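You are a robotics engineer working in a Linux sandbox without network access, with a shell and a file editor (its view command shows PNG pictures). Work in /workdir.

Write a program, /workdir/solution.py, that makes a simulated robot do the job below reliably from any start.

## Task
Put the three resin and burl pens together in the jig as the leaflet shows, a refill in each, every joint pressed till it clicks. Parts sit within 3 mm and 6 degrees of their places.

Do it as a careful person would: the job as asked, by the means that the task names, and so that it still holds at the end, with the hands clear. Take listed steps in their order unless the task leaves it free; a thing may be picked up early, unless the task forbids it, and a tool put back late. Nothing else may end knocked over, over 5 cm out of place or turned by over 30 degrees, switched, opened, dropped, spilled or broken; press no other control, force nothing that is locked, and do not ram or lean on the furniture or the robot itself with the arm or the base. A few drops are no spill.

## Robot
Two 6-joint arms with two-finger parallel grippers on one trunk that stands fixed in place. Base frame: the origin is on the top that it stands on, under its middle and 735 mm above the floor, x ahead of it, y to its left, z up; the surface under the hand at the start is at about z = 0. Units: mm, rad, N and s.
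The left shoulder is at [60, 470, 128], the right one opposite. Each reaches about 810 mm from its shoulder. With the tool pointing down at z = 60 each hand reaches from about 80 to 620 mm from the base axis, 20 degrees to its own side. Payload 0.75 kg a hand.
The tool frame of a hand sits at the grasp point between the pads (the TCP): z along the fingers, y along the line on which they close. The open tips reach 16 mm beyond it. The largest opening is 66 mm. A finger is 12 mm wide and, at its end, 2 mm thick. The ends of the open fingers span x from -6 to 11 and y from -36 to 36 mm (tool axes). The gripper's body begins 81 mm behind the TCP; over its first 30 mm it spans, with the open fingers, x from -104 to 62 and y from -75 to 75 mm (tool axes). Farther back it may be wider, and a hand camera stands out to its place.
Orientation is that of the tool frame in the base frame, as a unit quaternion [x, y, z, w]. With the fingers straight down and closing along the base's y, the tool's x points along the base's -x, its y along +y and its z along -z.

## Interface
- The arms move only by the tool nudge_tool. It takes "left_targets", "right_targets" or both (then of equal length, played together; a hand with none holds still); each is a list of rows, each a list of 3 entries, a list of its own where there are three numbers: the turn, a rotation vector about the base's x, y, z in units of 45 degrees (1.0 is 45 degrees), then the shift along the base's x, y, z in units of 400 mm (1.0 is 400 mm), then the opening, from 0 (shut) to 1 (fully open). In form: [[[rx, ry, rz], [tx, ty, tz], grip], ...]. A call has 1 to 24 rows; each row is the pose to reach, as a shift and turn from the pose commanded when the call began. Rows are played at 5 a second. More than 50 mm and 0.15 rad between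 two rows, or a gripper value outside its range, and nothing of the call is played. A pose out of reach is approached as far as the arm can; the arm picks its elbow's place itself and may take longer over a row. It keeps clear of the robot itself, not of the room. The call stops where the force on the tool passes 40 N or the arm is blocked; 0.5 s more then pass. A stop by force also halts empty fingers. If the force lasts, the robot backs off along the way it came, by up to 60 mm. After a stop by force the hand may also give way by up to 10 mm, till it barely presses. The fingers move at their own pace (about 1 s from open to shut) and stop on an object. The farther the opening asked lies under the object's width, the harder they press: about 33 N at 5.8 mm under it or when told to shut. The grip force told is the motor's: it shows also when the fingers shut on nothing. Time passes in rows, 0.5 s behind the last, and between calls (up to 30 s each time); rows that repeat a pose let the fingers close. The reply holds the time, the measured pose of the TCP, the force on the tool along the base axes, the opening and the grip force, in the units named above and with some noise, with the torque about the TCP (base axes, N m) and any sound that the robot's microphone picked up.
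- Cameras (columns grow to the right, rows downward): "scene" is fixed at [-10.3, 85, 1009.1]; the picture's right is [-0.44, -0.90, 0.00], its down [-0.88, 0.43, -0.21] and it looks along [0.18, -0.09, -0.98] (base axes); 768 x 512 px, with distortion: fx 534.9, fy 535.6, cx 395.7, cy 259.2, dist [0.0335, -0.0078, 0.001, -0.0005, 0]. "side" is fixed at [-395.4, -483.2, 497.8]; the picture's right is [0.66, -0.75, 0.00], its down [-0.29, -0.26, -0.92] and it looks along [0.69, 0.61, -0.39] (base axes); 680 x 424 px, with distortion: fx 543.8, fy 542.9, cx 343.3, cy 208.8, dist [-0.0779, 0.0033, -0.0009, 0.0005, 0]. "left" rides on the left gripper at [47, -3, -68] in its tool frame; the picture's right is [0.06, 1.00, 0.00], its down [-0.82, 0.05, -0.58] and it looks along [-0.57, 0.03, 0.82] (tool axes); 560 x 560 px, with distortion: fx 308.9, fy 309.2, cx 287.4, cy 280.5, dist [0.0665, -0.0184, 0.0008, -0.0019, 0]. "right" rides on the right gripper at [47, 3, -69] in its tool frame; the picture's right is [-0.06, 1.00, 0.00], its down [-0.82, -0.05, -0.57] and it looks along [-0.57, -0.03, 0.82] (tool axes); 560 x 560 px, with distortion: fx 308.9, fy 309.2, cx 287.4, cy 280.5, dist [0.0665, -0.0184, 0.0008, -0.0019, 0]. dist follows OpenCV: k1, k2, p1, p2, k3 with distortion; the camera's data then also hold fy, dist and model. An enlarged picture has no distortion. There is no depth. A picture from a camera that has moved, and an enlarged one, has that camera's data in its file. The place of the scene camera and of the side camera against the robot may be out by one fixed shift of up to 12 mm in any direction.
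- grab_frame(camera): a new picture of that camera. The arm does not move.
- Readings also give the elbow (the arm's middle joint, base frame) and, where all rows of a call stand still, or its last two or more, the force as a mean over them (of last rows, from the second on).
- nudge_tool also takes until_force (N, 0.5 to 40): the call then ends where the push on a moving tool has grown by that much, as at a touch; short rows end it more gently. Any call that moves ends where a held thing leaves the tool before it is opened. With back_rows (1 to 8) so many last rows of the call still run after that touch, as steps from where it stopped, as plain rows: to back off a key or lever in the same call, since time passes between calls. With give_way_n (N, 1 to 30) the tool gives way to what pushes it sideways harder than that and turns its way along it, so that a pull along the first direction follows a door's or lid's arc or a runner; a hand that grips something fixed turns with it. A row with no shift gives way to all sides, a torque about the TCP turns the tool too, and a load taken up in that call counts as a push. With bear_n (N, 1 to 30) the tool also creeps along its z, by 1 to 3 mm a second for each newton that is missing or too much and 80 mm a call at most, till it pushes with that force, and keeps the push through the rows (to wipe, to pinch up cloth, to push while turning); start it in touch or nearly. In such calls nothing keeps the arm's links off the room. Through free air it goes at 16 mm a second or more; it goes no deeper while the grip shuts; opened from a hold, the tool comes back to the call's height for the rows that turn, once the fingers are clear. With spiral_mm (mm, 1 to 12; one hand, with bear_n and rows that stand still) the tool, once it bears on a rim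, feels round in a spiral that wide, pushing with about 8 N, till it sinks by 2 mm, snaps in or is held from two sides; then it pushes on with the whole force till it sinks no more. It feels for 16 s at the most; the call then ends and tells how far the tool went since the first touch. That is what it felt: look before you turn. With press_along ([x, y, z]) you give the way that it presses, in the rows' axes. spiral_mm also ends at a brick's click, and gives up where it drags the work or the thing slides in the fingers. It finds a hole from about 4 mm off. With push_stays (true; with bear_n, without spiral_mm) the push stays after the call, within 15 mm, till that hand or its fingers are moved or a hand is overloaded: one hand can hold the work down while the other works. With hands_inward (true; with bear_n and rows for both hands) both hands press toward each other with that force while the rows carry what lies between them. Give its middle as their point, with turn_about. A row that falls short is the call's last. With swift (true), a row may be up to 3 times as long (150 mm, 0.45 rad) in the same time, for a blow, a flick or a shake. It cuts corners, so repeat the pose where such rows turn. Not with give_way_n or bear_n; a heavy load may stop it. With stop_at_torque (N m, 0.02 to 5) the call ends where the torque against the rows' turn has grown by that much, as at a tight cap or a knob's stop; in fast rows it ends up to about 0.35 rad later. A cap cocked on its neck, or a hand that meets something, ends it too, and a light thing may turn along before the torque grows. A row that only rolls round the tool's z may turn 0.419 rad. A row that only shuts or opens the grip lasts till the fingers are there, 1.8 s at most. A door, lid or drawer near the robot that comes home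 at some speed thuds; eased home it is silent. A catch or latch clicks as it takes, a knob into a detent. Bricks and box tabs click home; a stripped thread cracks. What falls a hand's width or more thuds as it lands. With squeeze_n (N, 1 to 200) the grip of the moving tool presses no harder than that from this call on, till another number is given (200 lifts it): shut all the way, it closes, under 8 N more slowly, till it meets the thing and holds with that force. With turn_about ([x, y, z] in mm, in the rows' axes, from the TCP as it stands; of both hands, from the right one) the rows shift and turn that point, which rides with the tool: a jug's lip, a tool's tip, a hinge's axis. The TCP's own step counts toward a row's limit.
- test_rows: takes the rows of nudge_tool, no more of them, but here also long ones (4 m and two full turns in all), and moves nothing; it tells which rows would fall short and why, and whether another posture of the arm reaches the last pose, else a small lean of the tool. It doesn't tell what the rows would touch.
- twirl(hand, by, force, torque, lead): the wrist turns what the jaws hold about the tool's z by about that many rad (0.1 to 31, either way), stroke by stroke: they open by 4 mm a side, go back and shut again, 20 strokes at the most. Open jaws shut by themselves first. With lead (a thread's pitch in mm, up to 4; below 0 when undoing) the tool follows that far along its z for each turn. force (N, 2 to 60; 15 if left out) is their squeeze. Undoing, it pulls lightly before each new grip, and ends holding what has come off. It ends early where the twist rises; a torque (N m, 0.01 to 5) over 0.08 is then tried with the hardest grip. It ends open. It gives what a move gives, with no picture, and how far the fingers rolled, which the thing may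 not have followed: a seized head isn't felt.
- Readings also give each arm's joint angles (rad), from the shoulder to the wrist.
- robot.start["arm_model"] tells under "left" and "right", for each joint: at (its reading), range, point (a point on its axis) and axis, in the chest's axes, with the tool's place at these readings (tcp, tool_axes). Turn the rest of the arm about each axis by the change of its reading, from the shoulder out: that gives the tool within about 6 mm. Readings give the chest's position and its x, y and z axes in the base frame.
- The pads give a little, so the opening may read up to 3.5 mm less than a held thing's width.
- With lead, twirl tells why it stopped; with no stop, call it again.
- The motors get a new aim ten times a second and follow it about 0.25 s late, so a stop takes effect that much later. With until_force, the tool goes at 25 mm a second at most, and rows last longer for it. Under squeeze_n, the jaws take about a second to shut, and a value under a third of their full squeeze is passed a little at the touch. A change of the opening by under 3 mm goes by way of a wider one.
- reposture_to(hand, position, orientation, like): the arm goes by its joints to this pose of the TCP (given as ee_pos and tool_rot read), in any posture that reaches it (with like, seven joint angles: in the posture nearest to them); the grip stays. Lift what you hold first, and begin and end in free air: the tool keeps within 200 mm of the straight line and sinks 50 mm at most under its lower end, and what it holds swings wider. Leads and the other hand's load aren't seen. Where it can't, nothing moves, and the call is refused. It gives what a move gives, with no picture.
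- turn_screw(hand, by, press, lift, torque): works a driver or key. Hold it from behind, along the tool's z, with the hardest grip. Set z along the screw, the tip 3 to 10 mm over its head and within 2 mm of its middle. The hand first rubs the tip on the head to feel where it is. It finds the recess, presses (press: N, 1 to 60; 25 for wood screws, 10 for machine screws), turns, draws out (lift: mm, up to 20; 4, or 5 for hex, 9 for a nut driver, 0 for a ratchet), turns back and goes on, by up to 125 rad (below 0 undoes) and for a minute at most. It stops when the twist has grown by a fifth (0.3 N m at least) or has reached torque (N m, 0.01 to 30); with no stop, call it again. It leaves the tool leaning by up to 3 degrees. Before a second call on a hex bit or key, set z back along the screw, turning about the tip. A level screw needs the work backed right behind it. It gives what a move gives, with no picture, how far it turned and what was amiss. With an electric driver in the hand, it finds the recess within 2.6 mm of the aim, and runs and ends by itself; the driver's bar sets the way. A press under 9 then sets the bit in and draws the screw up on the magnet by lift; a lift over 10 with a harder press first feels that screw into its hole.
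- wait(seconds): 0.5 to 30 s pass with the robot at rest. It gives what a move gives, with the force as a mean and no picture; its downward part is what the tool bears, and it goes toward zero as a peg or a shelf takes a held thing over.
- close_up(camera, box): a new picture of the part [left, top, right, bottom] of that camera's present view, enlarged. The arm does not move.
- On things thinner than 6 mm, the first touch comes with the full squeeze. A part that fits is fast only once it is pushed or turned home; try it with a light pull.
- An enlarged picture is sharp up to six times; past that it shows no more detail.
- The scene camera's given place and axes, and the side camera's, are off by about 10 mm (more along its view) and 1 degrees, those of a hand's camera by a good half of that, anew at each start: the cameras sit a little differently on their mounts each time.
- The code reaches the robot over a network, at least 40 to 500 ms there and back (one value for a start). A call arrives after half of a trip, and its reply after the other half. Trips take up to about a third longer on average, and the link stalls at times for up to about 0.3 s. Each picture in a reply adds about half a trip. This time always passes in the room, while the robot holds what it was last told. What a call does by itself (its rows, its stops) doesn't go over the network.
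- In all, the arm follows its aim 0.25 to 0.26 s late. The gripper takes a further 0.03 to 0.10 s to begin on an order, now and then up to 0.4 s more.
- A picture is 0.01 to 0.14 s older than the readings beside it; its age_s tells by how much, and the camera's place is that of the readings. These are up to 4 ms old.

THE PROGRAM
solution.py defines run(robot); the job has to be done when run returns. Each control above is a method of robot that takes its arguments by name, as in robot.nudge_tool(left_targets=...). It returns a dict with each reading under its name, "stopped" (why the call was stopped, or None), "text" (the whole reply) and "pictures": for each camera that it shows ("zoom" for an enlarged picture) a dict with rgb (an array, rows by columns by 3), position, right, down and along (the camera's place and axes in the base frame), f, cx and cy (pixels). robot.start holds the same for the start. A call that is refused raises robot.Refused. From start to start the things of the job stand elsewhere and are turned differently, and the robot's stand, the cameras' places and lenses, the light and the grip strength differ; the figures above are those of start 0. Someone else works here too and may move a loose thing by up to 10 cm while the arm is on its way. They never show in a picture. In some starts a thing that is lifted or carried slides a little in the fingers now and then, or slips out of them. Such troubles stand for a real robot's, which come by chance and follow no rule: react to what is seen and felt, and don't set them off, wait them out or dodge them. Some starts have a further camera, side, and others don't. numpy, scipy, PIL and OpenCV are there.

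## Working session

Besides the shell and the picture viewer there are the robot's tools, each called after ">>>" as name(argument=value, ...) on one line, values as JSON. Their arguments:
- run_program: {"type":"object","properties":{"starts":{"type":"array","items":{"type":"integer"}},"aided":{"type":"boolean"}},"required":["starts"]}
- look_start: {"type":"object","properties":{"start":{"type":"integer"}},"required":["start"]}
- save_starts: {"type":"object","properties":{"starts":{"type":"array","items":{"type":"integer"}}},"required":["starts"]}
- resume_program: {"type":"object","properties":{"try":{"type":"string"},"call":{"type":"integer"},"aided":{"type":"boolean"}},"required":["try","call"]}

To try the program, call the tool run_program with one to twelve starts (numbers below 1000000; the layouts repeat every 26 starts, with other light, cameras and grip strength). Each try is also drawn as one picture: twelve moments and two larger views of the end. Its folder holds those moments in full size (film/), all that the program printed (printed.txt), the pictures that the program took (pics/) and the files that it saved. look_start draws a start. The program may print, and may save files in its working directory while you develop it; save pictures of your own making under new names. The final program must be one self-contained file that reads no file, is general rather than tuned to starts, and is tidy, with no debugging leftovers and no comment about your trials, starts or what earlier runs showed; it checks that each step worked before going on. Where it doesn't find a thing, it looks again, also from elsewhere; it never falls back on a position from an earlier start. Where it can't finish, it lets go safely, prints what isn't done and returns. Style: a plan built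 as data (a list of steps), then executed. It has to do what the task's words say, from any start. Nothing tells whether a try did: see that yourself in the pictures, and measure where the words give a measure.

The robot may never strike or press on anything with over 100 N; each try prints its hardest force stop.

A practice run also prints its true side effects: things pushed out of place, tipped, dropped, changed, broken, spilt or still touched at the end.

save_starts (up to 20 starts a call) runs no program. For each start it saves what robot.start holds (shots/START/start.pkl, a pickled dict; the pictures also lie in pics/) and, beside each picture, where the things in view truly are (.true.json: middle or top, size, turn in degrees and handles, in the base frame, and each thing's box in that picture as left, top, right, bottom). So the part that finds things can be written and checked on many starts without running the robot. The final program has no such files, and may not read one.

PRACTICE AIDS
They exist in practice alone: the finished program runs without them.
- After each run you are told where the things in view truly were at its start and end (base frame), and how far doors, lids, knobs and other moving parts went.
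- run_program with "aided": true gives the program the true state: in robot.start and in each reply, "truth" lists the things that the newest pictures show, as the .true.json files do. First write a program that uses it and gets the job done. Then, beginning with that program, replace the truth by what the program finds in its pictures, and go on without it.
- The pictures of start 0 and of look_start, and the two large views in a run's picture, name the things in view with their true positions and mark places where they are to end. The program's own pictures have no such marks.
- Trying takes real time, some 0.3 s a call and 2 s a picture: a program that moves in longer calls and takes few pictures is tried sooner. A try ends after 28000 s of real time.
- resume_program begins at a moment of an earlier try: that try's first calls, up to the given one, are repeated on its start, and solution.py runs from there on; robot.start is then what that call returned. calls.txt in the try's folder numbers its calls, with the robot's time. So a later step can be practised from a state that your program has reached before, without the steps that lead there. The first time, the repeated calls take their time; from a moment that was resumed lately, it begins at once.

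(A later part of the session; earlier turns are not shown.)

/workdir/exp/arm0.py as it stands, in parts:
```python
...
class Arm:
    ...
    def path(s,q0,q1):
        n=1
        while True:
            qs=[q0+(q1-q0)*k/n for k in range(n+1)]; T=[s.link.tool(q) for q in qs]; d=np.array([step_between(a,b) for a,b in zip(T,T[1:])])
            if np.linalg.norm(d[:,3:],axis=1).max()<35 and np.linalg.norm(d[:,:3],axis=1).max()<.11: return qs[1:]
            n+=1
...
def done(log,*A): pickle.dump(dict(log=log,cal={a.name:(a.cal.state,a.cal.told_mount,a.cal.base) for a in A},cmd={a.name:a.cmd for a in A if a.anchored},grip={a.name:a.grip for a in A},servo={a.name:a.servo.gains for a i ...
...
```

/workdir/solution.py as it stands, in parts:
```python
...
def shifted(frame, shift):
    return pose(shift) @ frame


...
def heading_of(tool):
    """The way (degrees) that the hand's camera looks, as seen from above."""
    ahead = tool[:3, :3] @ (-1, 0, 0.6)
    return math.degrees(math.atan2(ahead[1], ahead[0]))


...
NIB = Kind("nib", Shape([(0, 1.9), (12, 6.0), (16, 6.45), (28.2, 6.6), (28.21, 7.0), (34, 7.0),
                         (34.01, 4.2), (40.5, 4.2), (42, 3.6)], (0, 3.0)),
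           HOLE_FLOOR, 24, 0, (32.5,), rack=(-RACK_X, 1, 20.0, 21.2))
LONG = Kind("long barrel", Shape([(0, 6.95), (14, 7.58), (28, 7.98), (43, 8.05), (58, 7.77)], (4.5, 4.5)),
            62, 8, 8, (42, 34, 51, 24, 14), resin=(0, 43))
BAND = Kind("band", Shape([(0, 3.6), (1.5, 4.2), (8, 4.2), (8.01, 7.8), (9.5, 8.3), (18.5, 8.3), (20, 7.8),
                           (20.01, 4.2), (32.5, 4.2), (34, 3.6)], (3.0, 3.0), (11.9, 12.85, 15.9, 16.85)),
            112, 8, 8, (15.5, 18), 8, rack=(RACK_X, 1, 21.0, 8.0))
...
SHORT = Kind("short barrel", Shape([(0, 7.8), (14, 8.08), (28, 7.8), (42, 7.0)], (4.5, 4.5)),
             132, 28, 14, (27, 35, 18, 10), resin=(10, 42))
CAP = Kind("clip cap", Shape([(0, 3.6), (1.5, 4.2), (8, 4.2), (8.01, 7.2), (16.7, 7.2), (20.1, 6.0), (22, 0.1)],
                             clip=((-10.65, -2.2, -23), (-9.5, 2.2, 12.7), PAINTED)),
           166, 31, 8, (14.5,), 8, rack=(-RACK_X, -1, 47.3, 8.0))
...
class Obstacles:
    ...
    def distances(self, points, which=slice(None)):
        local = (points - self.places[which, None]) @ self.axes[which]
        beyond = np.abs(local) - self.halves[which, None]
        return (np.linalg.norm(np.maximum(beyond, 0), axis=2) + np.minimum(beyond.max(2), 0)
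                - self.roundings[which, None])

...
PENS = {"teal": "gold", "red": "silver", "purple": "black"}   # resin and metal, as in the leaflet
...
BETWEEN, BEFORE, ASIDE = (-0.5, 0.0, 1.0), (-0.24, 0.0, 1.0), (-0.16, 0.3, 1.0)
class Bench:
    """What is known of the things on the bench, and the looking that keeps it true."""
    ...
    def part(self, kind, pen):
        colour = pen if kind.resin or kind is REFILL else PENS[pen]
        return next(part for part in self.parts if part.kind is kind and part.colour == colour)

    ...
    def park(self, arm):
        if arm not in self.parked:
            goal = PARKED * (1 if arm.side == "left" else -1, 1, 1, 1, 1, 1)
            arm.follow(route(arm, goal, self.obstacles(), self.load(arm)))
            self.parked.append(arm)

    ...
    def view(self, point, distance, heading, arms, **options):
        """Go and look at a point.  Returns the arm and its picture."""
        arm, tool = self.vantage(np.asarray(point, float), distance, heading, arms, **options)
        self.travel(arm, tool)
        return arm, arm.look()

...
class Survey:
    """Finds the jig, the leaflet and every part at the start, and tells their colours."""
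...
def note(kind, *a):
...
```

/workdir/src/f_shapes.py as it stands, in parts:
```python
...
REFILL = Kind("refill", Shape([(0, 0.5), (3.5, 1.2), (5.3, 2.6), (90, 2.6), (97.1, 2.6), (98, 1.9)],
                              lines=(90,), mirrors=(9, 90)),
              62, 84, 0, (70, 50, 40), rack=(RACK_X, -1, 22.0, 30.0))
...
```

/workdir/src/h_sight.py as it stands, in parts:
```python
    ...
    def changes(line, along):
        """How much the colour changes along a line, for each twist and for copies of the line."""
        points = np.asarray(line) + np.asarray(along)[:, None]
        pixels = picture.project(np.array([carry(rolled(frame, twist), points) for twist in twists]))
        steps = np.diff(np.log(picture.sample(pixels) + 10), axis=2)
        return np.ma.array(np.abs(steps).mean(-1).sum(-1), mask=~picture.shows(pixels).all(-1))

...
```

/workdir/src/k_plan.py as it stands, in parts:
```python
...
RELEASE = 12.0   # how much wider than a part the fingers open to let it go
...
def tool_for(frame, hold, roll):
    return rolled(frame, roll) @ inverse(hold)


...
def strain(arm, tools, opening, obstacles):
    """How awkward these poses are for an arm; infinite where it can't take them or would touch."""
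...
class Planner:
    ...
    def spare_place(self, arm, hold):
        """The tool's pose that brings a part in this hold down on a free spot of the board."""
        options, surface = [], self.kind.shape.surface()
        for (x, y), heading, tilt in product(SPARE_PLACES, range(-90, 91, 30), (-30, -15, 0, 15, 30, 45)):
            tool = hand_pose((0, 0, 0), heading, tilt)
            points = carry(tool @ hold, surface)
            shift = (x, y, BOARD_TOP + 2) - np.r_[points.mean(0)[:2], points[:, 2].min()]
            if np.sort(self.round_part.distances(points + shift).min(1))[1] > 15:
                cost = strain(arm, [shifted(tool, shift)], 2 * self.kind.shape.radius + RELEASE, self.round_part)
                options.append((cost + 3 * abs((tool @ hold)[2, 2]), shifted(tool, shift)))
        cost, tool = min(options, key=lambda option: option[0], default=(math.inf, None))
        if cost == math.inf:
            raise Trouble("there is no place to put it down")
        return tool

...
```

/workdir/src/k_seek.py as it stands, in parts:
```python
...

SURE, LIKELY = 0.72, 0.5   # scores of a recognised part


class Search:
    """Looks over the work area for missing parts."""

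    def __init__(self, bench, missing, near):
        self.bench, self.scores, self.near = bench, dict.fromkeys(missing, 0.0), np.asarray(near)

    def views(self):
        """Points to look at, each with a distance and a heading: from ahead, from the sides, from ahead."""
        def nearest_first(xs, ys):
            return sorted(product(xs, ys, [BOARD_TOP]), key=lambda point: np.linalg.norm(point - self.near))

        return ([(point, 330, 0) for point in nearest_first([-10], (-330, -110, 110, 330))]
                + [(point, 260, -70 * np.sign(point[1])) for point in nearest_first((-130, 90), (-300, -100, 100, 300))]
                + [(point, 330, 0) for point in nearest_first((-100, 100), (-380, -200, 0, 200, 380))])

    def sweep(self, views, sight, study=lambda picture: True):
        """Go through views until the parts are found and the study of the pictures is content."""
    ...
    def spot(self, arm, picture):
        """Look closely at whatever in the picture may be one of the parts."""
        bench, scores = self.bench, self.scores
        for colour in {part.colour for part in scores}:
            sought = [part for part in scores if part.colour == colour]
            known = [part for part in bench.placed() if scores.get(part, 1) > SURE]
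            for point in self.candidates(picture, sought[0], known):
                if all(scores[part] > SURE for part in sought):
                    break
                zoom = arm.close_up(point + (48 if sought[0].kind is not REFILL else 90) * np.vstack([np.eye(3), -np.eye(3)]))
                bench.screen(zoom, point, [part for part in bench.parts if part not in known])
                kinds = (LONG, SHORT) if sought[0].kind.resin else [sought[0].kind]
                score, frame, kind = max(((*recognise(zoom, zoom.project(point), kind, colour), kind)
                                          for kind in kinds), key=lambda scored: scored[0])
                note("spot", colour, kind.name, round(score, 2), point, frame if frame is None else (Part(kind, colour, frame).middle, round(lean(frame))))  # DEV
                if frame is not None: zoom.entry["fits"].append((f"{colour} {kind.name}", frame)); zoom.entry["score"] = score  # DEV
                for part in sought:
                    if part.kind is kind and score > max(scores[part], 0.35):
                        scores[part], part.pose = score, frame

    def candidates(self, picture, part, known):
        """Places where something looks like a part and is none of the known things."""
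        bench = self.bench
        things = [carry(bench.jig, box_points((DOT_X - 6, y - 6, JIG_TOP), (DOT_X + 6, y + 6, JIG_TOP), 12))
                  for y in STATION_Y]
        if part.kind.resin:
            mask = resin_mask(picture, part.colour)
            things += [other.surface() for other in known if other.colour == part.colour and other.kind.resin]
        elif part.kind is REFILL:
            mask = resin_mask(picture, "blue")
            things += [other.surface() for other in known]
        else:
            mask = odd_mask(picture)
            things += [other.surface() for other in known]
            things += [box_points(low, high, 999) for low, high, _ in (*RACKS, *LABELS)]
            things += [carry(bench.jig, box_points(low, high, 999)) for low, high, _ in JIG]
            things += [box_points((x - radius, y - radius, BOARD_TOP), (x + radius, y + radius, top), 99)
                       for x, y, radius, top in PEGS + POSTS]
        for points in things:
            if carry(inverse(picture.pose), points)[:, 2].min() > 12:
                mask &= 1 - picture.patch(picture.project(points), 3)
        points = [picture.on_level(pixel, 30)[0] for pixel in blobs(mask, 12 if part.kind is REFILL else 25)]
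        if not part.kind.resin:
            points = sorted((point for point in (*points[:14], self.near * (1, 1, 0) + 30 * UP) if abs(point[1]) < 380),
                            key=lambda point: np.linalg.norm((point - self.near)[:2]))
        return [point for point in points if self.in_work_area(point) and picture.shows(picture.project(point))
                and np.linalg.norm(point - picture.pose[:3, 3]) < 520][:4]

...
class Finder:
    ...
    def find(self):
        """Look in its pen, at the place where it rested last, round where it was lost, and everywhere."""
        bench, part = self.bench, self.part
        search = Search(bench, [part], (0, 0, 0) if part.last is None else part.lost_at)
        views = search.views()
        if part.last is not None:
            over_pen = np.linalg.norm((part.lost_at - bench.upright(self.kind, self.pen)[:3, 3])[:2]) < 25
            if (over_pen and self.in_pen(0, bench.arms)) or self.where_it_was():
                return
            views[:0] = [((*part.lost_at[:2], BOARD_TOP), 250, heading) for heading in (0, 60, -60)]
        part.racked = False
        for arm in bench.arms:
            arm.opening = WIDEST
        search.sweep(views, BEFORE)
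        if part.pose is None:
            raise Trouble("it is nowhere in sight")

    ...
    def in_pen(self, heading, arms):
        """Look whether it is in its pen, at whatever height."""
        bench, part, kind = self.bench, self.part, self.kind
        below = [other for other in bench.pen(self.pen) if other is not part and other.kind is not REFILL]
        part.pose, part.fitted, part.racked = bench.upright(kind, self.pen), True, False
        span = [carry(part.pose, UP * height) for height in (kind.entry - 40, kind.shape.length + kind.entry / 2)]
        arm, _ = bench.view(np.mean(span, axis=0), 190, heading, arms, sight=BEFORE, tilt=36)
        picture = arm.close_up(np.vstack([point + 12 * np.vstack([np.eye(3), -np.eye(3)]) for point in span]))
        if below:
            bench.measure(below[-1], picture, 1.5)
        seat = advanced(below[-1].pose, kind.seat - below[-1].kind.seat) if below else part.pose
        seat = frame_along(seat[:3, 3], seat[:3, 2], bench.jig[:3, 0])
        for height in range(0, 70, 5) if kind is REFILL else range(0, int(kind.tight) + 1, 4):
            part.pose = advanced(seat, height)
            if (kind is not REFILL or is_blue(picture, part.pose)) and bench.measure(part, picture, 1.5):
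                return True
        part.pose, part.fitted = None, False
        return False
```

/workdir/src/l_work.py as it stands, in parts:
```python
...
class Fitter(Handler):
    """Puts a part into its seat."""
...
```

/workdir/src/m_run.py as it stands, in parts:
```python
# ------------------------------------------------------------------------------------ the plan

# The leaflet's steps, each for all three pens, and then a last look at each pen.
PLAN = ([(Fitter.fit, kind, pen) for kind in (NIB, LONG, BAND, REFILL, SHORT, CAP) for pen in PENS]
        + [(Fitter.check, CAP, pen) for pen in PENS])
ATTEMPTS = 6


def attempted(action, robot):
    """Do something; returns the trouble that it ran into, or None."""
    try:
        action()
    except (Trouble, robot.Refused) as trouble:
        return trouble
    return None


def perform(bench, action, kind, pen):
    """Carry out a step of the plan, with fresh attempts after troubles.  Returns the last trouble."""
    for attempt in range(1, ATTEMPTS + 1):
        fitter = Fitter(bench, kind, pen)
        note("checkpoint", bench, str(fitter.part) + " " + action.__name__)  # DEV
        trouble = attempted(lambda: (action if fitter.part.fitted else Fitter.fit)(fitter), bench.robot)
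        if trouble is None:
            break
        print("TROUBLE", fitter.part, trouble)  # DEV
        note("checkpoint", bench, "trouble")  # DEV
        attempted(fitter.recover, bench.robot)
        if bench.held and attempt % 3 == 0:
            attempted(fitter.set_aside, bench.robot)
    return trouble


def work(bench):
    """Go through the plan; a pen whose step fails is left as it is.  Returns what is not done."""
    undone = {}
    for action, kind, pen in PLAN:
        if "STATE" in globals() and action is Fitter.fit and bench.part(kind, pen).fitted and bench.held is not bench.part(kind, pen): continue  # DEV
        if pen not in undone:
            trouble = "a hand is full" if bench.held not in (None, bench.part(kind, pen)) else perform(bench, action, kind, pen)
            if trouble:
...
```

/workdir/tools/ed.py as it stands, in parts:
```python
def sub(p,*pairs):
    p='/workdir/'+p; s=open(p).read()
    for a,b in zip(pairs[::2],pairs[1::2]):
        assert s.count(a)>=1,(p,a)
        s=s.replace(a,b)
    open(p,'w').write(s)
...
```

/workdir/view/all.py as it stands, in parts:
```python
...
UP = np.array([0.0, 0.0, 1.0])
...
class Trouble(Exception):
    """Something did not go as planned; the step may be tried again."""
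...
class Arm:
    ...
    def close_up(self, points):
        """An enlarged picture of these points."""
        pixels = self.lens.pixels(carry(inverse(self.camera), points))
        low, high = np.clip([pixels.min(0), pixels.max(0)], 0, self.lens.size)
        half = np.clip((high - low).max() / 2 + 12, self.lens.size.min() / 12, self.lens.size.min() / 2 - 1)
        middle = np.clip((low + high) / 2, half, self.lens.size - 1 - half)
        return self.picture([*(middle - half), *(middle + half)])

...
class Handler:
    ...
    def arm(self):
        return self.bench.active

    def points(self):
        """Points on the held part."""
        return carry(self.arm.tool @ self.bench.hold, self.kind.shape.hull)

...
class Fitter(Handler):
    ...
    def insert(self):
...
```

```bash
cd /workdir && cp -r src src_052 && python3 - <<'E'
import sys; sys.path.insert(0,'tools')
from ed import *
sub('src/k_seek.py','''SURE, LIKELY = 0.72, 0.5   # scores of a recognised part

''','''SURE, LIKELY = 0.72, 0.5   # scores of a recognised part
STAR = np.vstack([np.eye(3), -np.eye(3)])


class Missing(Trouble):
    """A part has been looked for everywhere in vain."""

''',
'''        return ([(point, 330, 0) for point in nearest_first([-10], (-330, -110, 110, 330))]
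                + [(point, 260, -70 * np.sign(point[1])) for point in nearest_first((-130, 90), (-300, -100, 100, 300))]
                + [(point, 330, 0) for point in nearest_first((-100, 100), (-380, -200, 0, 200, 380))])
''','''        return ([(point, 330, 0) for point in nearest_first([-10], (-330, -110, 110, 330))]
                + [(point, 260, -70 * np.sign(point[1]))
                   for point in nearest_first((-130, 90), (-300, -100, 100, 300))]
                + [(point, 330, 0) for point in nearest_first((-100, 100), (-380, -200, 0, 200, 380))])
''',
'''                zoom = arm.close_up(point + (48 if sought[0].kind is not REFILL else 90) * np.vstack([np.eye(3), -np.eye(3)]))
''','''                zoom = arm.close_up(point + (90 if sought[0].kind is REFILL else 48) * STAR)
''',
'''            points = sorted((point for point in (*points[:14], self.near * (1, 1, 0) + 30 * UP) if abs(point[1]) < 380),
                            key=lambda point: np.linalg.norm((point - self.near)[:2]))
''','''            points = [point for point in (*points[:14], np.r_[self.near[:2], 30]) if abs(point[1]) < 380]
            points.sort(key=lambda point: np.linalg.norm((point - self.near)[:2]))
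''',
'''raise Trouble("it is nowhere in sight")''','''raise Missing("it is nowhere in sight")''',
'''np.vstack([point + 12 * np.vstack([np.eye(3), -np.eye(3)]) for point in span])''','''np.vstack([point + 12 * STAR for point in span])''')
E
awk 'length>118 && !/# DEV$/ {print FILENAME": "FNR": "length": "$0}' src/*.py; cat src/c_board.py src/d_kinematics.py src/e_fingers.py src/i_space.py
```

```text
src/h_sight.py: 74: 119:         return changes(np.linspace((face, start, 0), (face, end, 0), 6), UP * np.arange(foot + 1, top - 1, 2)[:, None])
src/h_sight.py: 82: 124:     ridge = np.vstack([np.linspace((face, 0, top - 1.1), (face, 0, top), 8), np.linspace((face, 0, top), (-8, 0, top), 18)])
src/l_work.py: 103: 119:         bench.view(rest.frame[:3, 3], 190, heading_of(tool_for(rest.frame, bench.hold, rest.roll)), [arm], sight=ASIDE)
src/m_run.py: 40: 128:             trouble = "a hand is full" if bench.held not in (None, bench.part(kind, pen)) else perform(bench, action, kind, pen)
# ------------------------------------------------------------------------------------ the board

BOARD_TOP, JIG_TOP, HOLE_FLOOR = 18.0, 52.0, 28.0
HOLE_X, DOT_X, STATION_Y = -19.0, -43.0, (62.0, 0.0, -62.0)
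RACK_X, RACK_Y = 73.0, (160.0, 212.0, 264.0)

WOODEN, GREY, DARKER, WHITE, LIGHTER = ((1, 0, -1), (-1, 0, 1), (-0.33, -0.34, -0.33), (0, 0, 1),
                                        (0.33, 0.34, 0.33))
PAINTED = (0.0, 0.0, 0.0)
WOOD_CHROMA = np.array([0.09, -0.205])

# Lower corner, upper corner, and how the block stands out from what lies round it.
BOARD = ((-109.8, -319.5, 0.0), (138.9, 319.5, BOARD_TOP), WOODEN)
RACKS = (((-87.0, 140.0, BOARD_TOP), (-59.0, 284.0, 41.2), DARKER),
         ((59.0, 140.0, BOARD_TOP), (87.0, 284.0, 29.0), DARKER),
         ((59.0, -284.0, BOARD_TOP), (87.0, -140.0, 51.8), DARKER))
JIG = (((-69.5, -104.6, BOARD_TOP), (19.4, 104.6, 25.9), GREY),
       ((-55.0, -95.0, 26.0), (5.0, 95.0, JIG_TOP), WOODEN))
LABELS = [((x - 7.05, y - 50.05, BOARD_TOP), (x + 7.05, y + 50.05, BOARD_TOP + 0.4), WHITE)
          for x in (-98.0, -25.0, 48.0) for y in (-212.0, 212.0)]
MARKS = [((x, y, z), radius, contrast) for y in STATION_Y
         for x, z, radius, contrast in ((HOLE_X, JIG_TOP, 6.75, DARKER),
                                        (DOT_X, JIG_TOP + 0.3, 5.85, PAINTED))]


class Blocks:
    """The edges of blocks and of round marks on them.  Called with an eye, it gives their outline."""

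    def __init__(self, blocks, marks=(), screens=(), gap=3.0):
        self.screens, self.rows = [*blocks, *screens], []
        sides = [(0, -1, 0), (1, 0, 0), (0, 1, 0), (-1, 0, 0)]
        for low, high, contrast in blocks:
            height = high[2] - low[2]
            ring = [(low[0], low[1]), (high[0], low[1]), (high[0], high[1]), (low[0], high[1])]
            for i, (a, b) in enumerate(zip(ring, ring[1:] + ring[:1])):
                self.line((*a, high[2]), (*b, high[2]), UP, sides[i] if height > 1 else -UP, contrast, gap)
                if height > 1:
                    self.line((*b, low[2]), (*a, low[2]), -UP, sides[i], contrast, gap)
                if height > 10:
                    self.line((*a, high[2]), (*a, low[2]), sides[i], sides[i - 1], contrast, gap)
        for middle, radius, contrast in marks:
            for angle in np.arange(16) * math.pi / 8:
                out = np.array([math.cos(angle), math.sin(angle), 0])
                self.rows.append((middle + radius * out, np.cross(UP, out), UP, -UP, contrast))
        self.columns = [np.array(column, float) for column in zip(*self.rows)]

    def line(self, a, b, left, right, contrast, gap):
        """Add an edge with the normals of the faces to its left and to its right."""
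        a, b = np.array(a, float), np.array(b, float)
        count = int(np.clip(np.linalg.norm(b - a) / gap, 3, 16 + np.linalg.norm(b - a) / gap / 6))
        self.rows.extend((a + (b - a) * (i + 0.5) / count, unit(b - a), left, right, contrast)
                         for i in range(count))

    def __call__(self, eye):
        points, tangents, left, right, contrast = self.columns
        toward = unit(eye - points)
        facing_left, facing_right = (left * toward).sum(1), (right * toward).sum(1)
        rim = ((facing_left > 0) != (facing_right > 0)) & (np.maximum(facing_left, facing_right) > 0.15)
        crease = (facing_left > 0.15) & (facing_right > 0.15) & (left[:, 2] > 0.5)
        keep = (rim | crease) & ~behind(self.screens, points, eye)
        tangents = tangents * np.where(facing_left > 0, 1, -1)[:, None]
        contrast = np.where(crease[:, None], LIGHTER, contrast)
        return Outline(points[keep], tangents[keep], contrast[keep])


def behind(blocks, points, eye):
    """Which points the blocks hide from the eye."""
    toward = unit(eye - points) + 1e-9
    hidden = np.zeros(len(points), bool)
    for low, high, _ in blocks:
        if high[2] - low[2] > 1:
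            a, b = (np.add(low, 0.3) - points) / toward, (np.subtract(high, 0.3) - points) / toward
            enter, leave = np.minimum(a, b).max(1), np.maximum(a, b).min(1)
            hidden |= (enter < leave) & (leave > 1)
    return hidden


board_outline = Blocks([BOARD, *RACKS, *LABELS], screens=JIG)
jig_outline = Blocks(JIG, MARKS)

# The leaflet leans on an easel.  Its frame has z off the sheet, x up it from the middle of its foot.
LEAFLET_SHEET, LEAFLET_SLOPE = ((6.0, -210.0, -0.1), (303.0, 210.0, 0.0), LIGHTER), 60.0
LEAFLET_PLAN = ((17.0, -181.0, -0.1), (85.5, -22.0, 0.0), DARKER)
leaflet_outline = Blocks([LEAFLET_SHEET, LEAFLET_PLAN, ((28.0, -173.5, -0.1), (74.0, -29.5, 0.0), WOODEN)])


def white_balance(picture):
    """Gains for the colours that give the board's wood its true hue, or None if little of it shows."""
    pixels = picture.project([(x, y, BOARD_TOP) for x in (30, 110, 125) for y in range(-300, 301, 10)])
    shown = picture.shows(pixels)
    if shown.sum() < 25:
        return None
    red, blue = np.exp(WOOD_CHROMA - np.median(chroma(picture.sample(pixels[shown], picture.rgb)), axis=0))
    return np.array([red, 1, blue])


def search_board(picture, guess, trust, swing):
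    """Match the board from many directions of view, up to `swing` rad off the guess."""
    def best_of(starts, reaches, count):
        matches = [match_edges(picture, board_outline, guess, trust, reaches, start) for start in starts]
        return sorted(matches, key=lambda match: -match.found)[:count]

    angles = np.linspace(-swing, swing, 2 * max(1, round(swing * picture.focal[0] / 11)) + 1)
    rough = best_of([pose(rotation=turn([a, b, 0])) @ guess for a in angles for b in angles], (10, 6), 4)
    fine = best_of([match.pose for match in rough], (6, 4, 3, 2), 1)[0]
    return best_of([fine.pose @ pose((0, along, 0)) for along in range(-60, 61, 6)], (6, 4, 3, 2), 1)[0]


def find_board(picture):
    """Pose of the board in the base frame, or None.  Sets the picture's pose in the board's frame."""
    cell = 4.0
    x, y = np.meshgrid(np.arange(-200, 1000, cell), np.arange(-900, 900, cell), indexing="ij")
    picture.pose = picture.told
    pixels = picture.project(np.stack([x, y, np.full_like(x, BOARD_TOP)], -1))
    colour = picture.sample(pixels)
    warmth, shown = colour[..., 0] - colour[..., 2], picture.shows(pixels)
    plan = (np.clip(warmth - np.median(warmth[shown]), -5, 40) * shown).astype(np.float32)
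    u, v = np.meshgrid(*[np.arange(-360, 361, cell)] * 2, indexing="ij")
    candidates = []
    for yaw in np.radians(np.arange(-60, 61, 3)):
        bx, by = u * math.cos(yaw) + v * math.sin(yaw), v * math.cos(yaw) - u * math.sin(yaw)
        wood, rim = ((bx > BOARD[0][0] - margin) & (bx < BOARD[1][0] + margin)
                     & (np.abs(by) < BOARD[1][1] + margin) for margin in (0, 24))
        template = (wood / wood.sum() - (rim & ~wood) / (rim & ~wood).sum()).astype(np.float32)
        candidates += [(score, pose((x[i, j], y[i, j], 0), turn([0, 0, yaw])))
                       for score, i, j in peaks(cv2.filter2D(plan, -1, template), 3, 6)]
    candidates.sort(key=lambda candidate: -candidate[0])
    guesses = [inverse(picture.told) @ board @ pose((along, across, 0)) for _, board in candidates[:4]
               for along in (-20, 0, 20) for across in (-50, -25, 0, 25, 50)]
    best = max((match_edges(picture, board_outline, guess, spread((1, 1, 5), 20), (12, 8, 5, 3, 2, 2))
                for guess in guesses), key=lambda match: match.found)
    note("board", best.found, best.expected)  # DEV
    if best.share < 0.4 or best.found < 120:
        return None
    picture.pose = inverse(best.pose)
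    return level(picture.told @ best.pose)


# ------------------------------------------------------------------------------------ the arms

MOVING_JOINTS = [0, 1, 3, 4, 5, 6]


class Linkage:
    """An arm with a spherical wrist.  At zero angles it points straight up."""

    def __init__(self, model, chest):
        at, points, axes, limits = (np.array(model[key], float)[MOVING_JOINTS]
                                    for key in ("at", "point", "axis", "range"))
        undone, upright_points, upright_axes = np.eye(4), [], []
        for angle, point, axis in zip(at, points, unit(axes)):
            upright_points.append(carry(undone, point))
            upright_axes.append(undone[:3, :3] @ axis)
            undone = undone @ pose(point) @ pose(rotation=turn(-angle * axis)) @ pose(-point)
        self.signs = np.sign(np.sum(upright_axes, axis=1))
        self.limits = np.sort(limits * self.signs[:, None], axis=1)
        self.shoulder = upright_points[1] + np.round(chest)
        self.upper = upright_points[2] - upright_points[1]
        self.fore = upright_points[4][2] - upright_points[2][2]
        self.hand = carry(undone, model["tcp"])[2] - upright_points[4][2]

    def frames(self, q):
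        """The frame of each link, and last that of the tool, in the base frame."""
        offsets = (self.shoulder, (0, 0, 0), (self.upper[0], 0, self.upper[2]), (0, 0, self.fore),
                   (0, 0, 0), (0, 0, self.hand))
        frame, frames = np.eye(4), []
        for i, (angle, offset) in enumerate(zip(q, offsets)):
            c, s = math.cos(angle), math.sin(angle)
            about_z = i in (0, 3, 5)
            frame = frame @ pose(offset, [[c, -s, 0], [s, c, 0], [0, 0, 1]] if about_z
                                 else [[c, 0, s], [0, 1, 0], [-s, 0, c]])
            frames.append(frame)
        return frames

    def tool(self, q):
        return self.frames(q)[-1]

    def angles(self, tool):
        """Joint angles for a tool pose, elbow up, or None if it lies too far."""
        wrist = tool[:3, 3] - self.hand * tool[:3, 2] - self.shoulder
        upper, bend = math.hypot(self.upper[0], self.upper[2]), math.atan2(self.upper[0], self.upper[2])
        span = np.linalg.norm(wrist)
        cosine = (span ** 2 - upper ** 2 - self.fore ** 2) / (2 * upper * self.fore)
        if abs(cosine) > 0.9995:
            return None
        elbow = math.acos(cosine)
        swing = math.atan2(wrist[1], wrist[0])
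        lift = (math.atan2(math.hypot(wrist[0], wrist[1]), wrist[2]) - bend
                - math.atan2(self.fore * math.sin(elbow), upper + self.fore * cosine))
        rest = turn([0, -(lift + elbow + bend), 0]) @ turn([0, 0, -swing]) @ tool[:3, :3]
        return np.array([swing, lift, elbow + bend, math.atan2(rest[1, 2], rest[0, 2]),
                         math.acos(np.clip(rest[2, 2], -1, 1)), math.atan2(rest[2, 1], -rest[2, 0])])

    def slopes(self, q, point):
        """How a point of the tool moves with each joint, in mm per rad."""
        frames = self.frames(q)
        place = carry(frames[-1], point)
        return np.column_stack([np.cross(frame[:3, 2 if i in (0, 3, 5) else 1], place - frame[:3, 3])
                                for i, frame in enumerate(frames)])

    def slack(self, q):
        """How far (rad) the angles stay from the joints' ends and from stretched postures."""
        if q is None:
            return -1.0
        stretched = q[2] - math.atan2(self.upper[0], self.upper[2]) - 0.15
        return min((q - self.limits[:, 0]).min(), (self.limits[:, 1] - q).min(), stretched,
                   q[4] - 0.25)

    def leverage(self, q):
        """Gravity's moment about each joint, in units of the hand's weight times a metre."""
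        frames = self.frames(q)
        elbow, wrist, tip = (frames[i][:3, 3] for i in (2, 3, 5))
        masses = ((0.6 * elbow + 0.4 * self.shoulder, 0.9, 1), ((elbow + wrist) / 2, 0.8, 2),
                  ((wrist + tip) / 2, 1.0, 5))
        moments = np.zeros(6)
        for i, frame in enumerate(frames):
            axis = frame[:3, 2 if i in (0, 3, 5) else 1]
            for place, weight, last_joint in masses:
                if i <= last_joint:
                    arm = place - frame[:3, 3]
                    moments[i] += weight * (arm[0] * axis[1] - arm[1] * axis[0]) / 1000
        return moments


class Calibration:
    """Kalman estimate of where an arm's tool and camera truly are, given its motor angles."""

    JOINTS, SAG, MOUNT, BASE = slice(0, 6), slice(6, 12), slice(12, 18), slice(18, 24)
    SIGMA = np.r_[[0.04] * 6, [0.015] * 6, [0.012] * 3, 5, 5, 10, 0.002, 0.002, 0.02, 20.0, 20.0, 2.0]
    STEPS = SIGMA * 1e-3

    def __init__(self, linkage, base, mount):
        self.linkage, self.base, self.told_mount = linkage, base, mount
        self.state = np.zeros(24)
        self.covariance = np.diag(self.SIGMA ** 2)

    def mount(self, state=None):
        return stepped(self.told_mount, (self.state if state is None else state)[self.MOUNT])

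    def origin(self, state=None):
        return stepped(self.base, (self.state if state is None else state)[self.BASE])

    def errors(self, q, state):
        return state[self.JOINTS] + state[self.SAG] * self.linkage.leverage(q)

    def tool(self, q, state=None):
        state = self.state if state is None else state
        return self.origin(state) @ self.linkage.tool(q + self.errors(q, state))

    def camera(self, q, state=None):
        return self.tool(q, state) @ self.mount(state)

    def angles(self, tool):
        """The motor angles that truly put the tool there, or None."""
        q = self.linkage.angles(inverse(self.origin()) @ tool)
        return None if q is None else q - self.errors(q, self.state)

    def travelled(self, angles):
        """Let the estimate age as the joints turn."""
        self.covariance[self.JOINTS, self.JOINTS] += np.diag(2e-8 + 3e-6 * np.abs(angles))

    def predict(self, model):
        """A pose that depends on the state, its slopes, and the information matrix of it."""
        now = model(self.state)
        slopes = np.column_stack([step_between(now, model(self.state + step))
                                  for step in np.diag(self.STEPS)]) / self.STEPS
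        floor = np.linalg.inv(spread(0.05, 0.1))
        return now, slopes, np.linalg.inv(slopes @ self.covariance @ slopes.T + floor)

    def correct(self, model, match):
        """Take in a match that began from `predict(model)`."""
        now, slopes, trust = self.predict(model)
        gain = self.covariance @ slopes.T @ trust
        self.state = self.state + gain @ step_between(now, match.pose)
        narrowed = np.linalg.inv(trust) - np.linalg.inv(trust + match.information)
        self.covariance = self.covariance - gain @ narrowed @ gain.T


TIP_Z, TIP_X = 16.0, (-1.4, 8.6)


def finger_corners(opening):
    """One finger's outline as the hand's camera sees it, from its outer side round to its inner."""
    front, back = (np.array([x, opening / 2, TIP_Z]) for x in TIP_X[::-1])
    outer = front + (0, 1.6, 0)
    return np.array([outer + 30 * np.array([0.2, 0.432, -1]), outer, front, back,
                     back + 45 * np.array([-0.355, 0.097, -1])])


def finger_outline(opening):
    corners, points, tangents = finger_corners(opening), [], []
    for side in (1, -1):
        for a, b, count in zip(corners, corners[1:], (20, 3, 10, 25)):
            for share in np.arange(1, count + 1) / (count + 1):
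                points.append((a + (b - a) * share) * (1, side, 1))
                tangents.append(unit(b - a) * (side, 1, side))
    return Outline(np.array(points), np.array(tangents), np.tile(DARKER, (len(points), 1)))


def hide_fingers(picture, mount, opening):
    corners = finger_corners(opening)
    solid = np.vstack([corners, corners[1] + 60 * np.array([0.2, 0.432, -1]),
                       corners[3] + 75 * np.array([-0.355, 0.097, -1]),
                       corners[3] + 75 * np.array([-0.355, 0.4, -1])])
    for side in (1, -1):
        picture.hide(picture.pixels(carry(inverse(mount), solid * (1, side, 1))), picture.focal[0] / 130)


# ------------------------------------------------------------------------------------ keeping clear

PARKED = np.array([0.25, -0.45, 1.6, 0.0, 1.75, 0.0])   # for the left arm; the right one mirrors it
PEGS = [(0.0, side * y, 4.0, 37.0) for side in (1, -1) for y in RACK_Y]   # x, y, radius, top
POSTS = [(-RACK_X, -y, 6.8, 55.0) for y in RACK_Y]
CLUTTER_FROM, CLUTTER_TOP = 405.0, 110.0   # other things stand beyond the board's ends


def box_points(low, high, gap):
    """Points on the faces of a box."""
    axes = [np.linspace(a, b, math.ceil((b - a) / gap) + 1) for a, b in zip(low, high)]
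    grid = np.stack(np.meshgrid(*axes), -1).reshape(-1, 3)
    return grid[((grid == low) | (grid == high)).any(1)]


# Rail, hand camera, the housing opposite it, and the wrist.
HAND_BODY = np.vstack([box_points((-22, -75, -111), (22, 75, -81), 15),
                       box_points((22, -18, -105), (62, 18, -64), 14),
                       box_points((-104, -24, -155), (-22, 24, -94), 17),
                       box_points((-32, -42, -235), (32, 42, -111), 22)])


def hand_points(opening):
    """Points of the hand in the tool's frame, and the room (mm) that each needs round it."""
    fingers = [(x, side * y, TIP_Z - depth) for depth in (0, 4, 9, 15, 22, 30, 40, 50, 62, 76)
               for x in np.linspace(TIP_X[0] - 0.355 * min(depth, 60), TIP_X[1] + 0.2 * min(depth, 60), 4)
               for y in (opening / 2, opening / 2 + 1.8 + 0.432 * min(depth, 62)) for side in (1, -1)]
    room = np.r_[[0.04 * (TIP_Z - z) for _, _, z in fingers], np.full(len(HAND_BODY), 5.0)]
    return np.vstack([fingers, HAND_BODY]), room


def block(low, high, frame=np.eye(4), rounding=0.0):
    """An obstacle: its pose, half sizes, and the radius by which it is larger than these."""
    return frame @ pose(np.add(low, high) / 2), np.subtract(high, low) / 2 - rounding, rounding


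def column(frame, radius, height):
    return block((-radius, -radius, 0), (radius, radius, height), frame, min(0.6 * radius, height / 2))


class Obstacles:
    def __init__(self, blocks):
        frames, self.halves, self.roundings = map(np.array, zip(*blocks))
        self.places, self.axes = frames[:, :3, 3], frames[:, :3, :3]

    def distances(self, points, which=slice(None)):
        local = (points - self.places[which, None]) @ self.axes[which]
        beyond = np.abs(local) - self.halves[which, None]
        return (np.linalg.norm(np.maximum(beyond, 0), axis=2) + np.minimum(beyond.max(2), 0)
                - self.roundings[which, None])

    def gaps(self, arm, q, opening, load=np.zeros((0, 3))):
        """The room left between each near obstacle and the hand, its load and its forearm."""
        frames = [arm.calibration.origin() @ frame
                  for frame in arm.linkage.frames(q + arm.calibration.errors(q, arm.calibration.state))]
        points, room = HANDS[min(HANDS, key=lambda width: abs(width - opening))]
        points = np.vstack([carry(frames[5], points), carry(frames[5], load),
                            np.linspace(frames[2][:3, 3], frames[3][:3, 3], 9)])
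        room = np.r_[room, np.zeros(len(load)), np.full(9, 42.0)]
        near = self.distances(points[::23]).min(1) < 90
        return np.append((self.distances(points, near) - room).min(1), 40.0)


HANDS = {opening: hand_points(opening) for opening in range(4, 67, 2)}


def raised(arm, q, height):
    """The posture with the tool at least so high, drawn in or out as far as its reach asks."""
    tool = arm.calibration.tool(q)
    if tool[2, 3] >= height:
        return q
    inward = unit((carry(arm.calibration.origin(), arm.linkage.shoulder) - tool[:3, 3]) * (1, 1, 0))
    for pull in sorted(range(-120, 200, 15), key=abs):
        lifted = arm.angles(shifted(tool, UP * (height - tool[2, 3]) + inward * pull))
        if lifted is not None and np.abs(lifted - q).max() < 1.3:
            return lifted
    return q + (0, -(height - tool[2, 3]) / 450, 0, 0, 0, 0)


def route(arm, goal, obstacles, load):
    """Joint angles on the lowest way to the goal that keeps clear, slowing at each corner."""
    ends = [arm.q, goal]
    places = np.array([arm.calibration.tool(q)[:3, 3] for q in ends])
    spare = [obstacles.gaps(arm, q, arm.opening, load).min() - 1.5 for q in ends]

    def margin(q):
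        away = np.linalg.norm(places - arm.calibration.tool(q)[:3, 3], axis=1)
        return obstacles.gaps(arm, q, arm.opening, load).min() - min(15, *(spare + 0.12 * away))

    tried = []
    for height in (0, *(places[:, 2].min() + np.array([40, 80, 125, 175, 230, 290]))):
        corners = [ends[0], raised(arm, ends[0], height), raised(arm, goal, height), goal]
        path = [q for a, b in zip(corners, corners[1:]) if np.abs(b - a).max() > 1e-6
                for q in arm.between(a, b, eased=True)] or [goal]
        tried.append((min(margin(q) for a, b in zip([arm.q, *path], path) for q in ((a + b) / 2, b)), path))
        if tried[-1][0] >= 0:
            return path
    least, path = max(tried, key=lambda scored: scored[0])
    note("tight route", least)  # DEV
    if least < -8:
        raise Trouble(f"no clear way for the {arm.side} arm")
    return path
```

```bash
cd /workdir && grep -l Traceback runs/0[3-5]*/out.txt; python3 - <<'E'
import sys; sys.path.insert(0,'tools')
from ed import *
sub('src/h_sight.py','''        return changes(np.linspace((face, start, 0), (face, end, 0), 6), UP * np.arange(foot + 1, top - 1, 2)[:, None])
''','''        heights = np.arange(foot + 1, top - 1, 2)
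        return changes(np.linspace((face, start, 0), (face, end, 0), 6), np.outer(heights, UP))
''',
'''    ridge = np.vstack([np.linspace((face, 0, top - 1.1), (face, 0, top), 8), np.linspace((face, 0, top), (-8, 0, top), 18)])
''','''    ridge = np.vstack([np.linspace((face, 0, top - 1.1), (face, 0, top), 8),
                       np.linspace((face, 0, top), (-8, 0, top), 18)])
''')
sub('src/l_work.py','''        bench.view(rest.frame[:3, 3], 190, heading_of(tool_for(rest.frame, bench.hold, rest.roll)), [arm], sight=ASIDE)
''','''        heading = heading_of(tool_for(rest.frame, bench.hold, rest.roll))
        bench.view(rest.frame[:3, 3], 190, heading, [arm], sight=ASIDE)
''')
sub('src/k_plan.py','''            if np.sort(self.round_part.distances(points + shift).min(1))[1] > 15:
                cost = strain(arm, [shifted(tool, shift)], 2 * self.kind.shape.radius + RELEASE, self.round_part)
                options.append((cost + 3 * abs((tool @ hold)[2, 2]), shifted(tool, shift)))
''','''            room = np.sort(self.round_part.distances(points + shift).min(1))[1]
            if room > 3:
                cost = strain(arm, [shifted(tool, shift)], 2 * self.kind.shape.radius + RELEASE, self.round_part)
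                options.append((cost + 3 * abs((tool @ hold)[2, 2]) + max(0, 15 - room), shifted(tool, shift)))
''')
open('src/m_run.py','w').write('''# ------------------------------------------------------------------------------------ the plan

# The leaflet's steps, each for all three pens, and then a last look at each pen.
PLAN = ([(Fitter.fit, kind, pen) for kind in (NIB, LONG, BAND, REFILL, SHORT, CAP) for pen in PENS]
        + [(Fitter.check, CAP, pen) for pen in PENS])
ATTEMPTS, SEARCHES = 6, 2   # for each step


def attempted(action, robot):
    """Do something; returns the trouble that it ran into, or None."""
    try:
        action()
    except (Trouble, robot.Refused, ValueError, cv2.error) as trouble:
        if not isinstance(trouble, Trouble): import traceback, sys; traceback.print_exc(file=sys.stdout)  # DEV
        return trouble
    return None


def perform(bench, action, kind, pen):
    """Carry out a step of the plan, with fresh attempts after troubles.  Returns the last trouble."""
    if bench.held not in (None, bench.part(kind, pen)):
        return Trouble("a hand is full")
    searches = 0
    for attempt in range(1, ATTEMPTS + 1):
        fitter = Fitter(bench, kind, pen)
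        note("checkpoint", bench, str(fitter.part) + " " + action.__name__)  # DEV
        trouble = attempted(lambda: (action if fitter.part.fitted else Fitter.fit)(fitter), bench.robot)
        if trouble is None:
            break
        print("TROUBLE", fitter.part, trouble)  # DEV
        note("checkpoint", bench, "trouble")  # DEV
        attempted(fitter.recover, bench.robot)
        if bench.held and attempt % 3 == 0:
            attempted(fitter.set_aside, bench.robot)
        searches += isinstance(trouble, Missing)
        if searches == SEARCHES:
            break
    return trouble


def work(bench):
    """Go through the plan; a pen whose step fails is left as it is.  Returns what is not done."""
    undone = {}
    for action, kind, pen in PLAN:
        if "STATE" in globals() and action is Fitter.fit and bench.part(kind, pen).fitted and bench.held is not bench.part(kind, pen): continue  # DEV
        trouble = None if pen in undone else perform(bench, action, kind, pen)
        if trouble:
            undone[pen] = f"the {pen} pen, from its {kind.name} on ({trouble})"
    return list(undone.values())


def run(robot):
    bench = Bench(robot)
    trouble = attempted(Survey(bench).run, robot)
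    undone = [f"all three pens ({trouble})"] if trouble else work(bench)
    for arm in bench.arms:
        attempted(lambda: bench.park(arm), robot)
    print("Not done: " + "; ".join(undone) + "." if undone else "All three pens are done.")
''')
E
python3 tools/mk.py && python3 -c "import solution" && python3 tools/mk.py --final && python3 -c "import solution" && grep -n "note(\|DEV" solution.py; wc -l solution.py; python3 tools/mk.py; cat tools/stats.py
```

```text
runs/034_start0/out.txt
runs/040_start1/out.txt
runs/040_start10/out.txt
runs/040_start11/out.txt
runs/040_start12/out.txt
runs/040_start2/out.txt
runs/040_start3/out.txt
runs/040_start4/out.txt
runs/040_start5/out.txt
runs/040_start6/out.txt
runs/040_start7/out.txt
runs/040_start8/out.txt
runs/040_start9/out.txt
runs/041_start1/out.txt
runs/045_start16/out.txt
2443 solution.py
import sys,glob,re,numpy as np
for d in sorted(glob.glob(f'/workdir/runs/{sys.argv[1]}_start*'),key=lambda d:int(d.split('start')[1])):
    L=open(d+'/out.txt').read().splitlines(); out=[]; cur=None
    for l in L:
        m=re.match(r'== checkpoint (\d+) (.*) (fit|check) cpu',l)
        if m: cur=dict(name=m[2]+('?' if m[3]=='check' else ''),call=m[1],ev=[],takes=0,aims=0,force=0); out.append(cur); continue
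        if cur is None: continue
        if l.startswith('   take'): cur['takes']+=1
        if l.startswith('   aim'): cur['aims']+=1
        if 'pop' in l and 'heard' in l: cur['ev'].append('pop')
        if l.startswith('   bear'): cur['force']=max(cur['force'],int(l.split()[1]))
        if l.startswith('TROUBLE'): cur['ev'].append('T:'+' '.join(l.split()[-4:]))
        if 'tight route' in l: cur['ev'].append('tight%.0f'%float(l.split()[-1]))
        if '! call' in l and 'heard' not in l: cur['ev'].append('!'+l[15:60]) if not any(e[0]=='!' for e in cur['ev']) else 0
        if 'heard' in l and 'snap' not in l and 'pop' not in l: cur['ev'].append(l[-30:])
        m=re.search(r'fit (\d+) held .* change \[(.*?)\] \[(.*?)\]',l)
        if m:
            a=np.array(m[2].split(),float); b=np.array(m[3].split(),float)
            if np.abs(a).max()>3 or np.abs(b).max()>3: cur['ev'].append(f'slid@{m[1]}{a.round().astype(int).tolist()}{b.round().astype(int).tolist()}'.replace(' ',''))
    print('##',d.split('/')[-1],L[-1][:60])
    for c in out:
        if c['ev'] or c['takes']>1 or c['aims']>8 or c['force']>22: print('  ',c['call'],c['name'],'takes',c['takes'],'aims',c['aims'],'F',c['force'],*c['ev'])
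```

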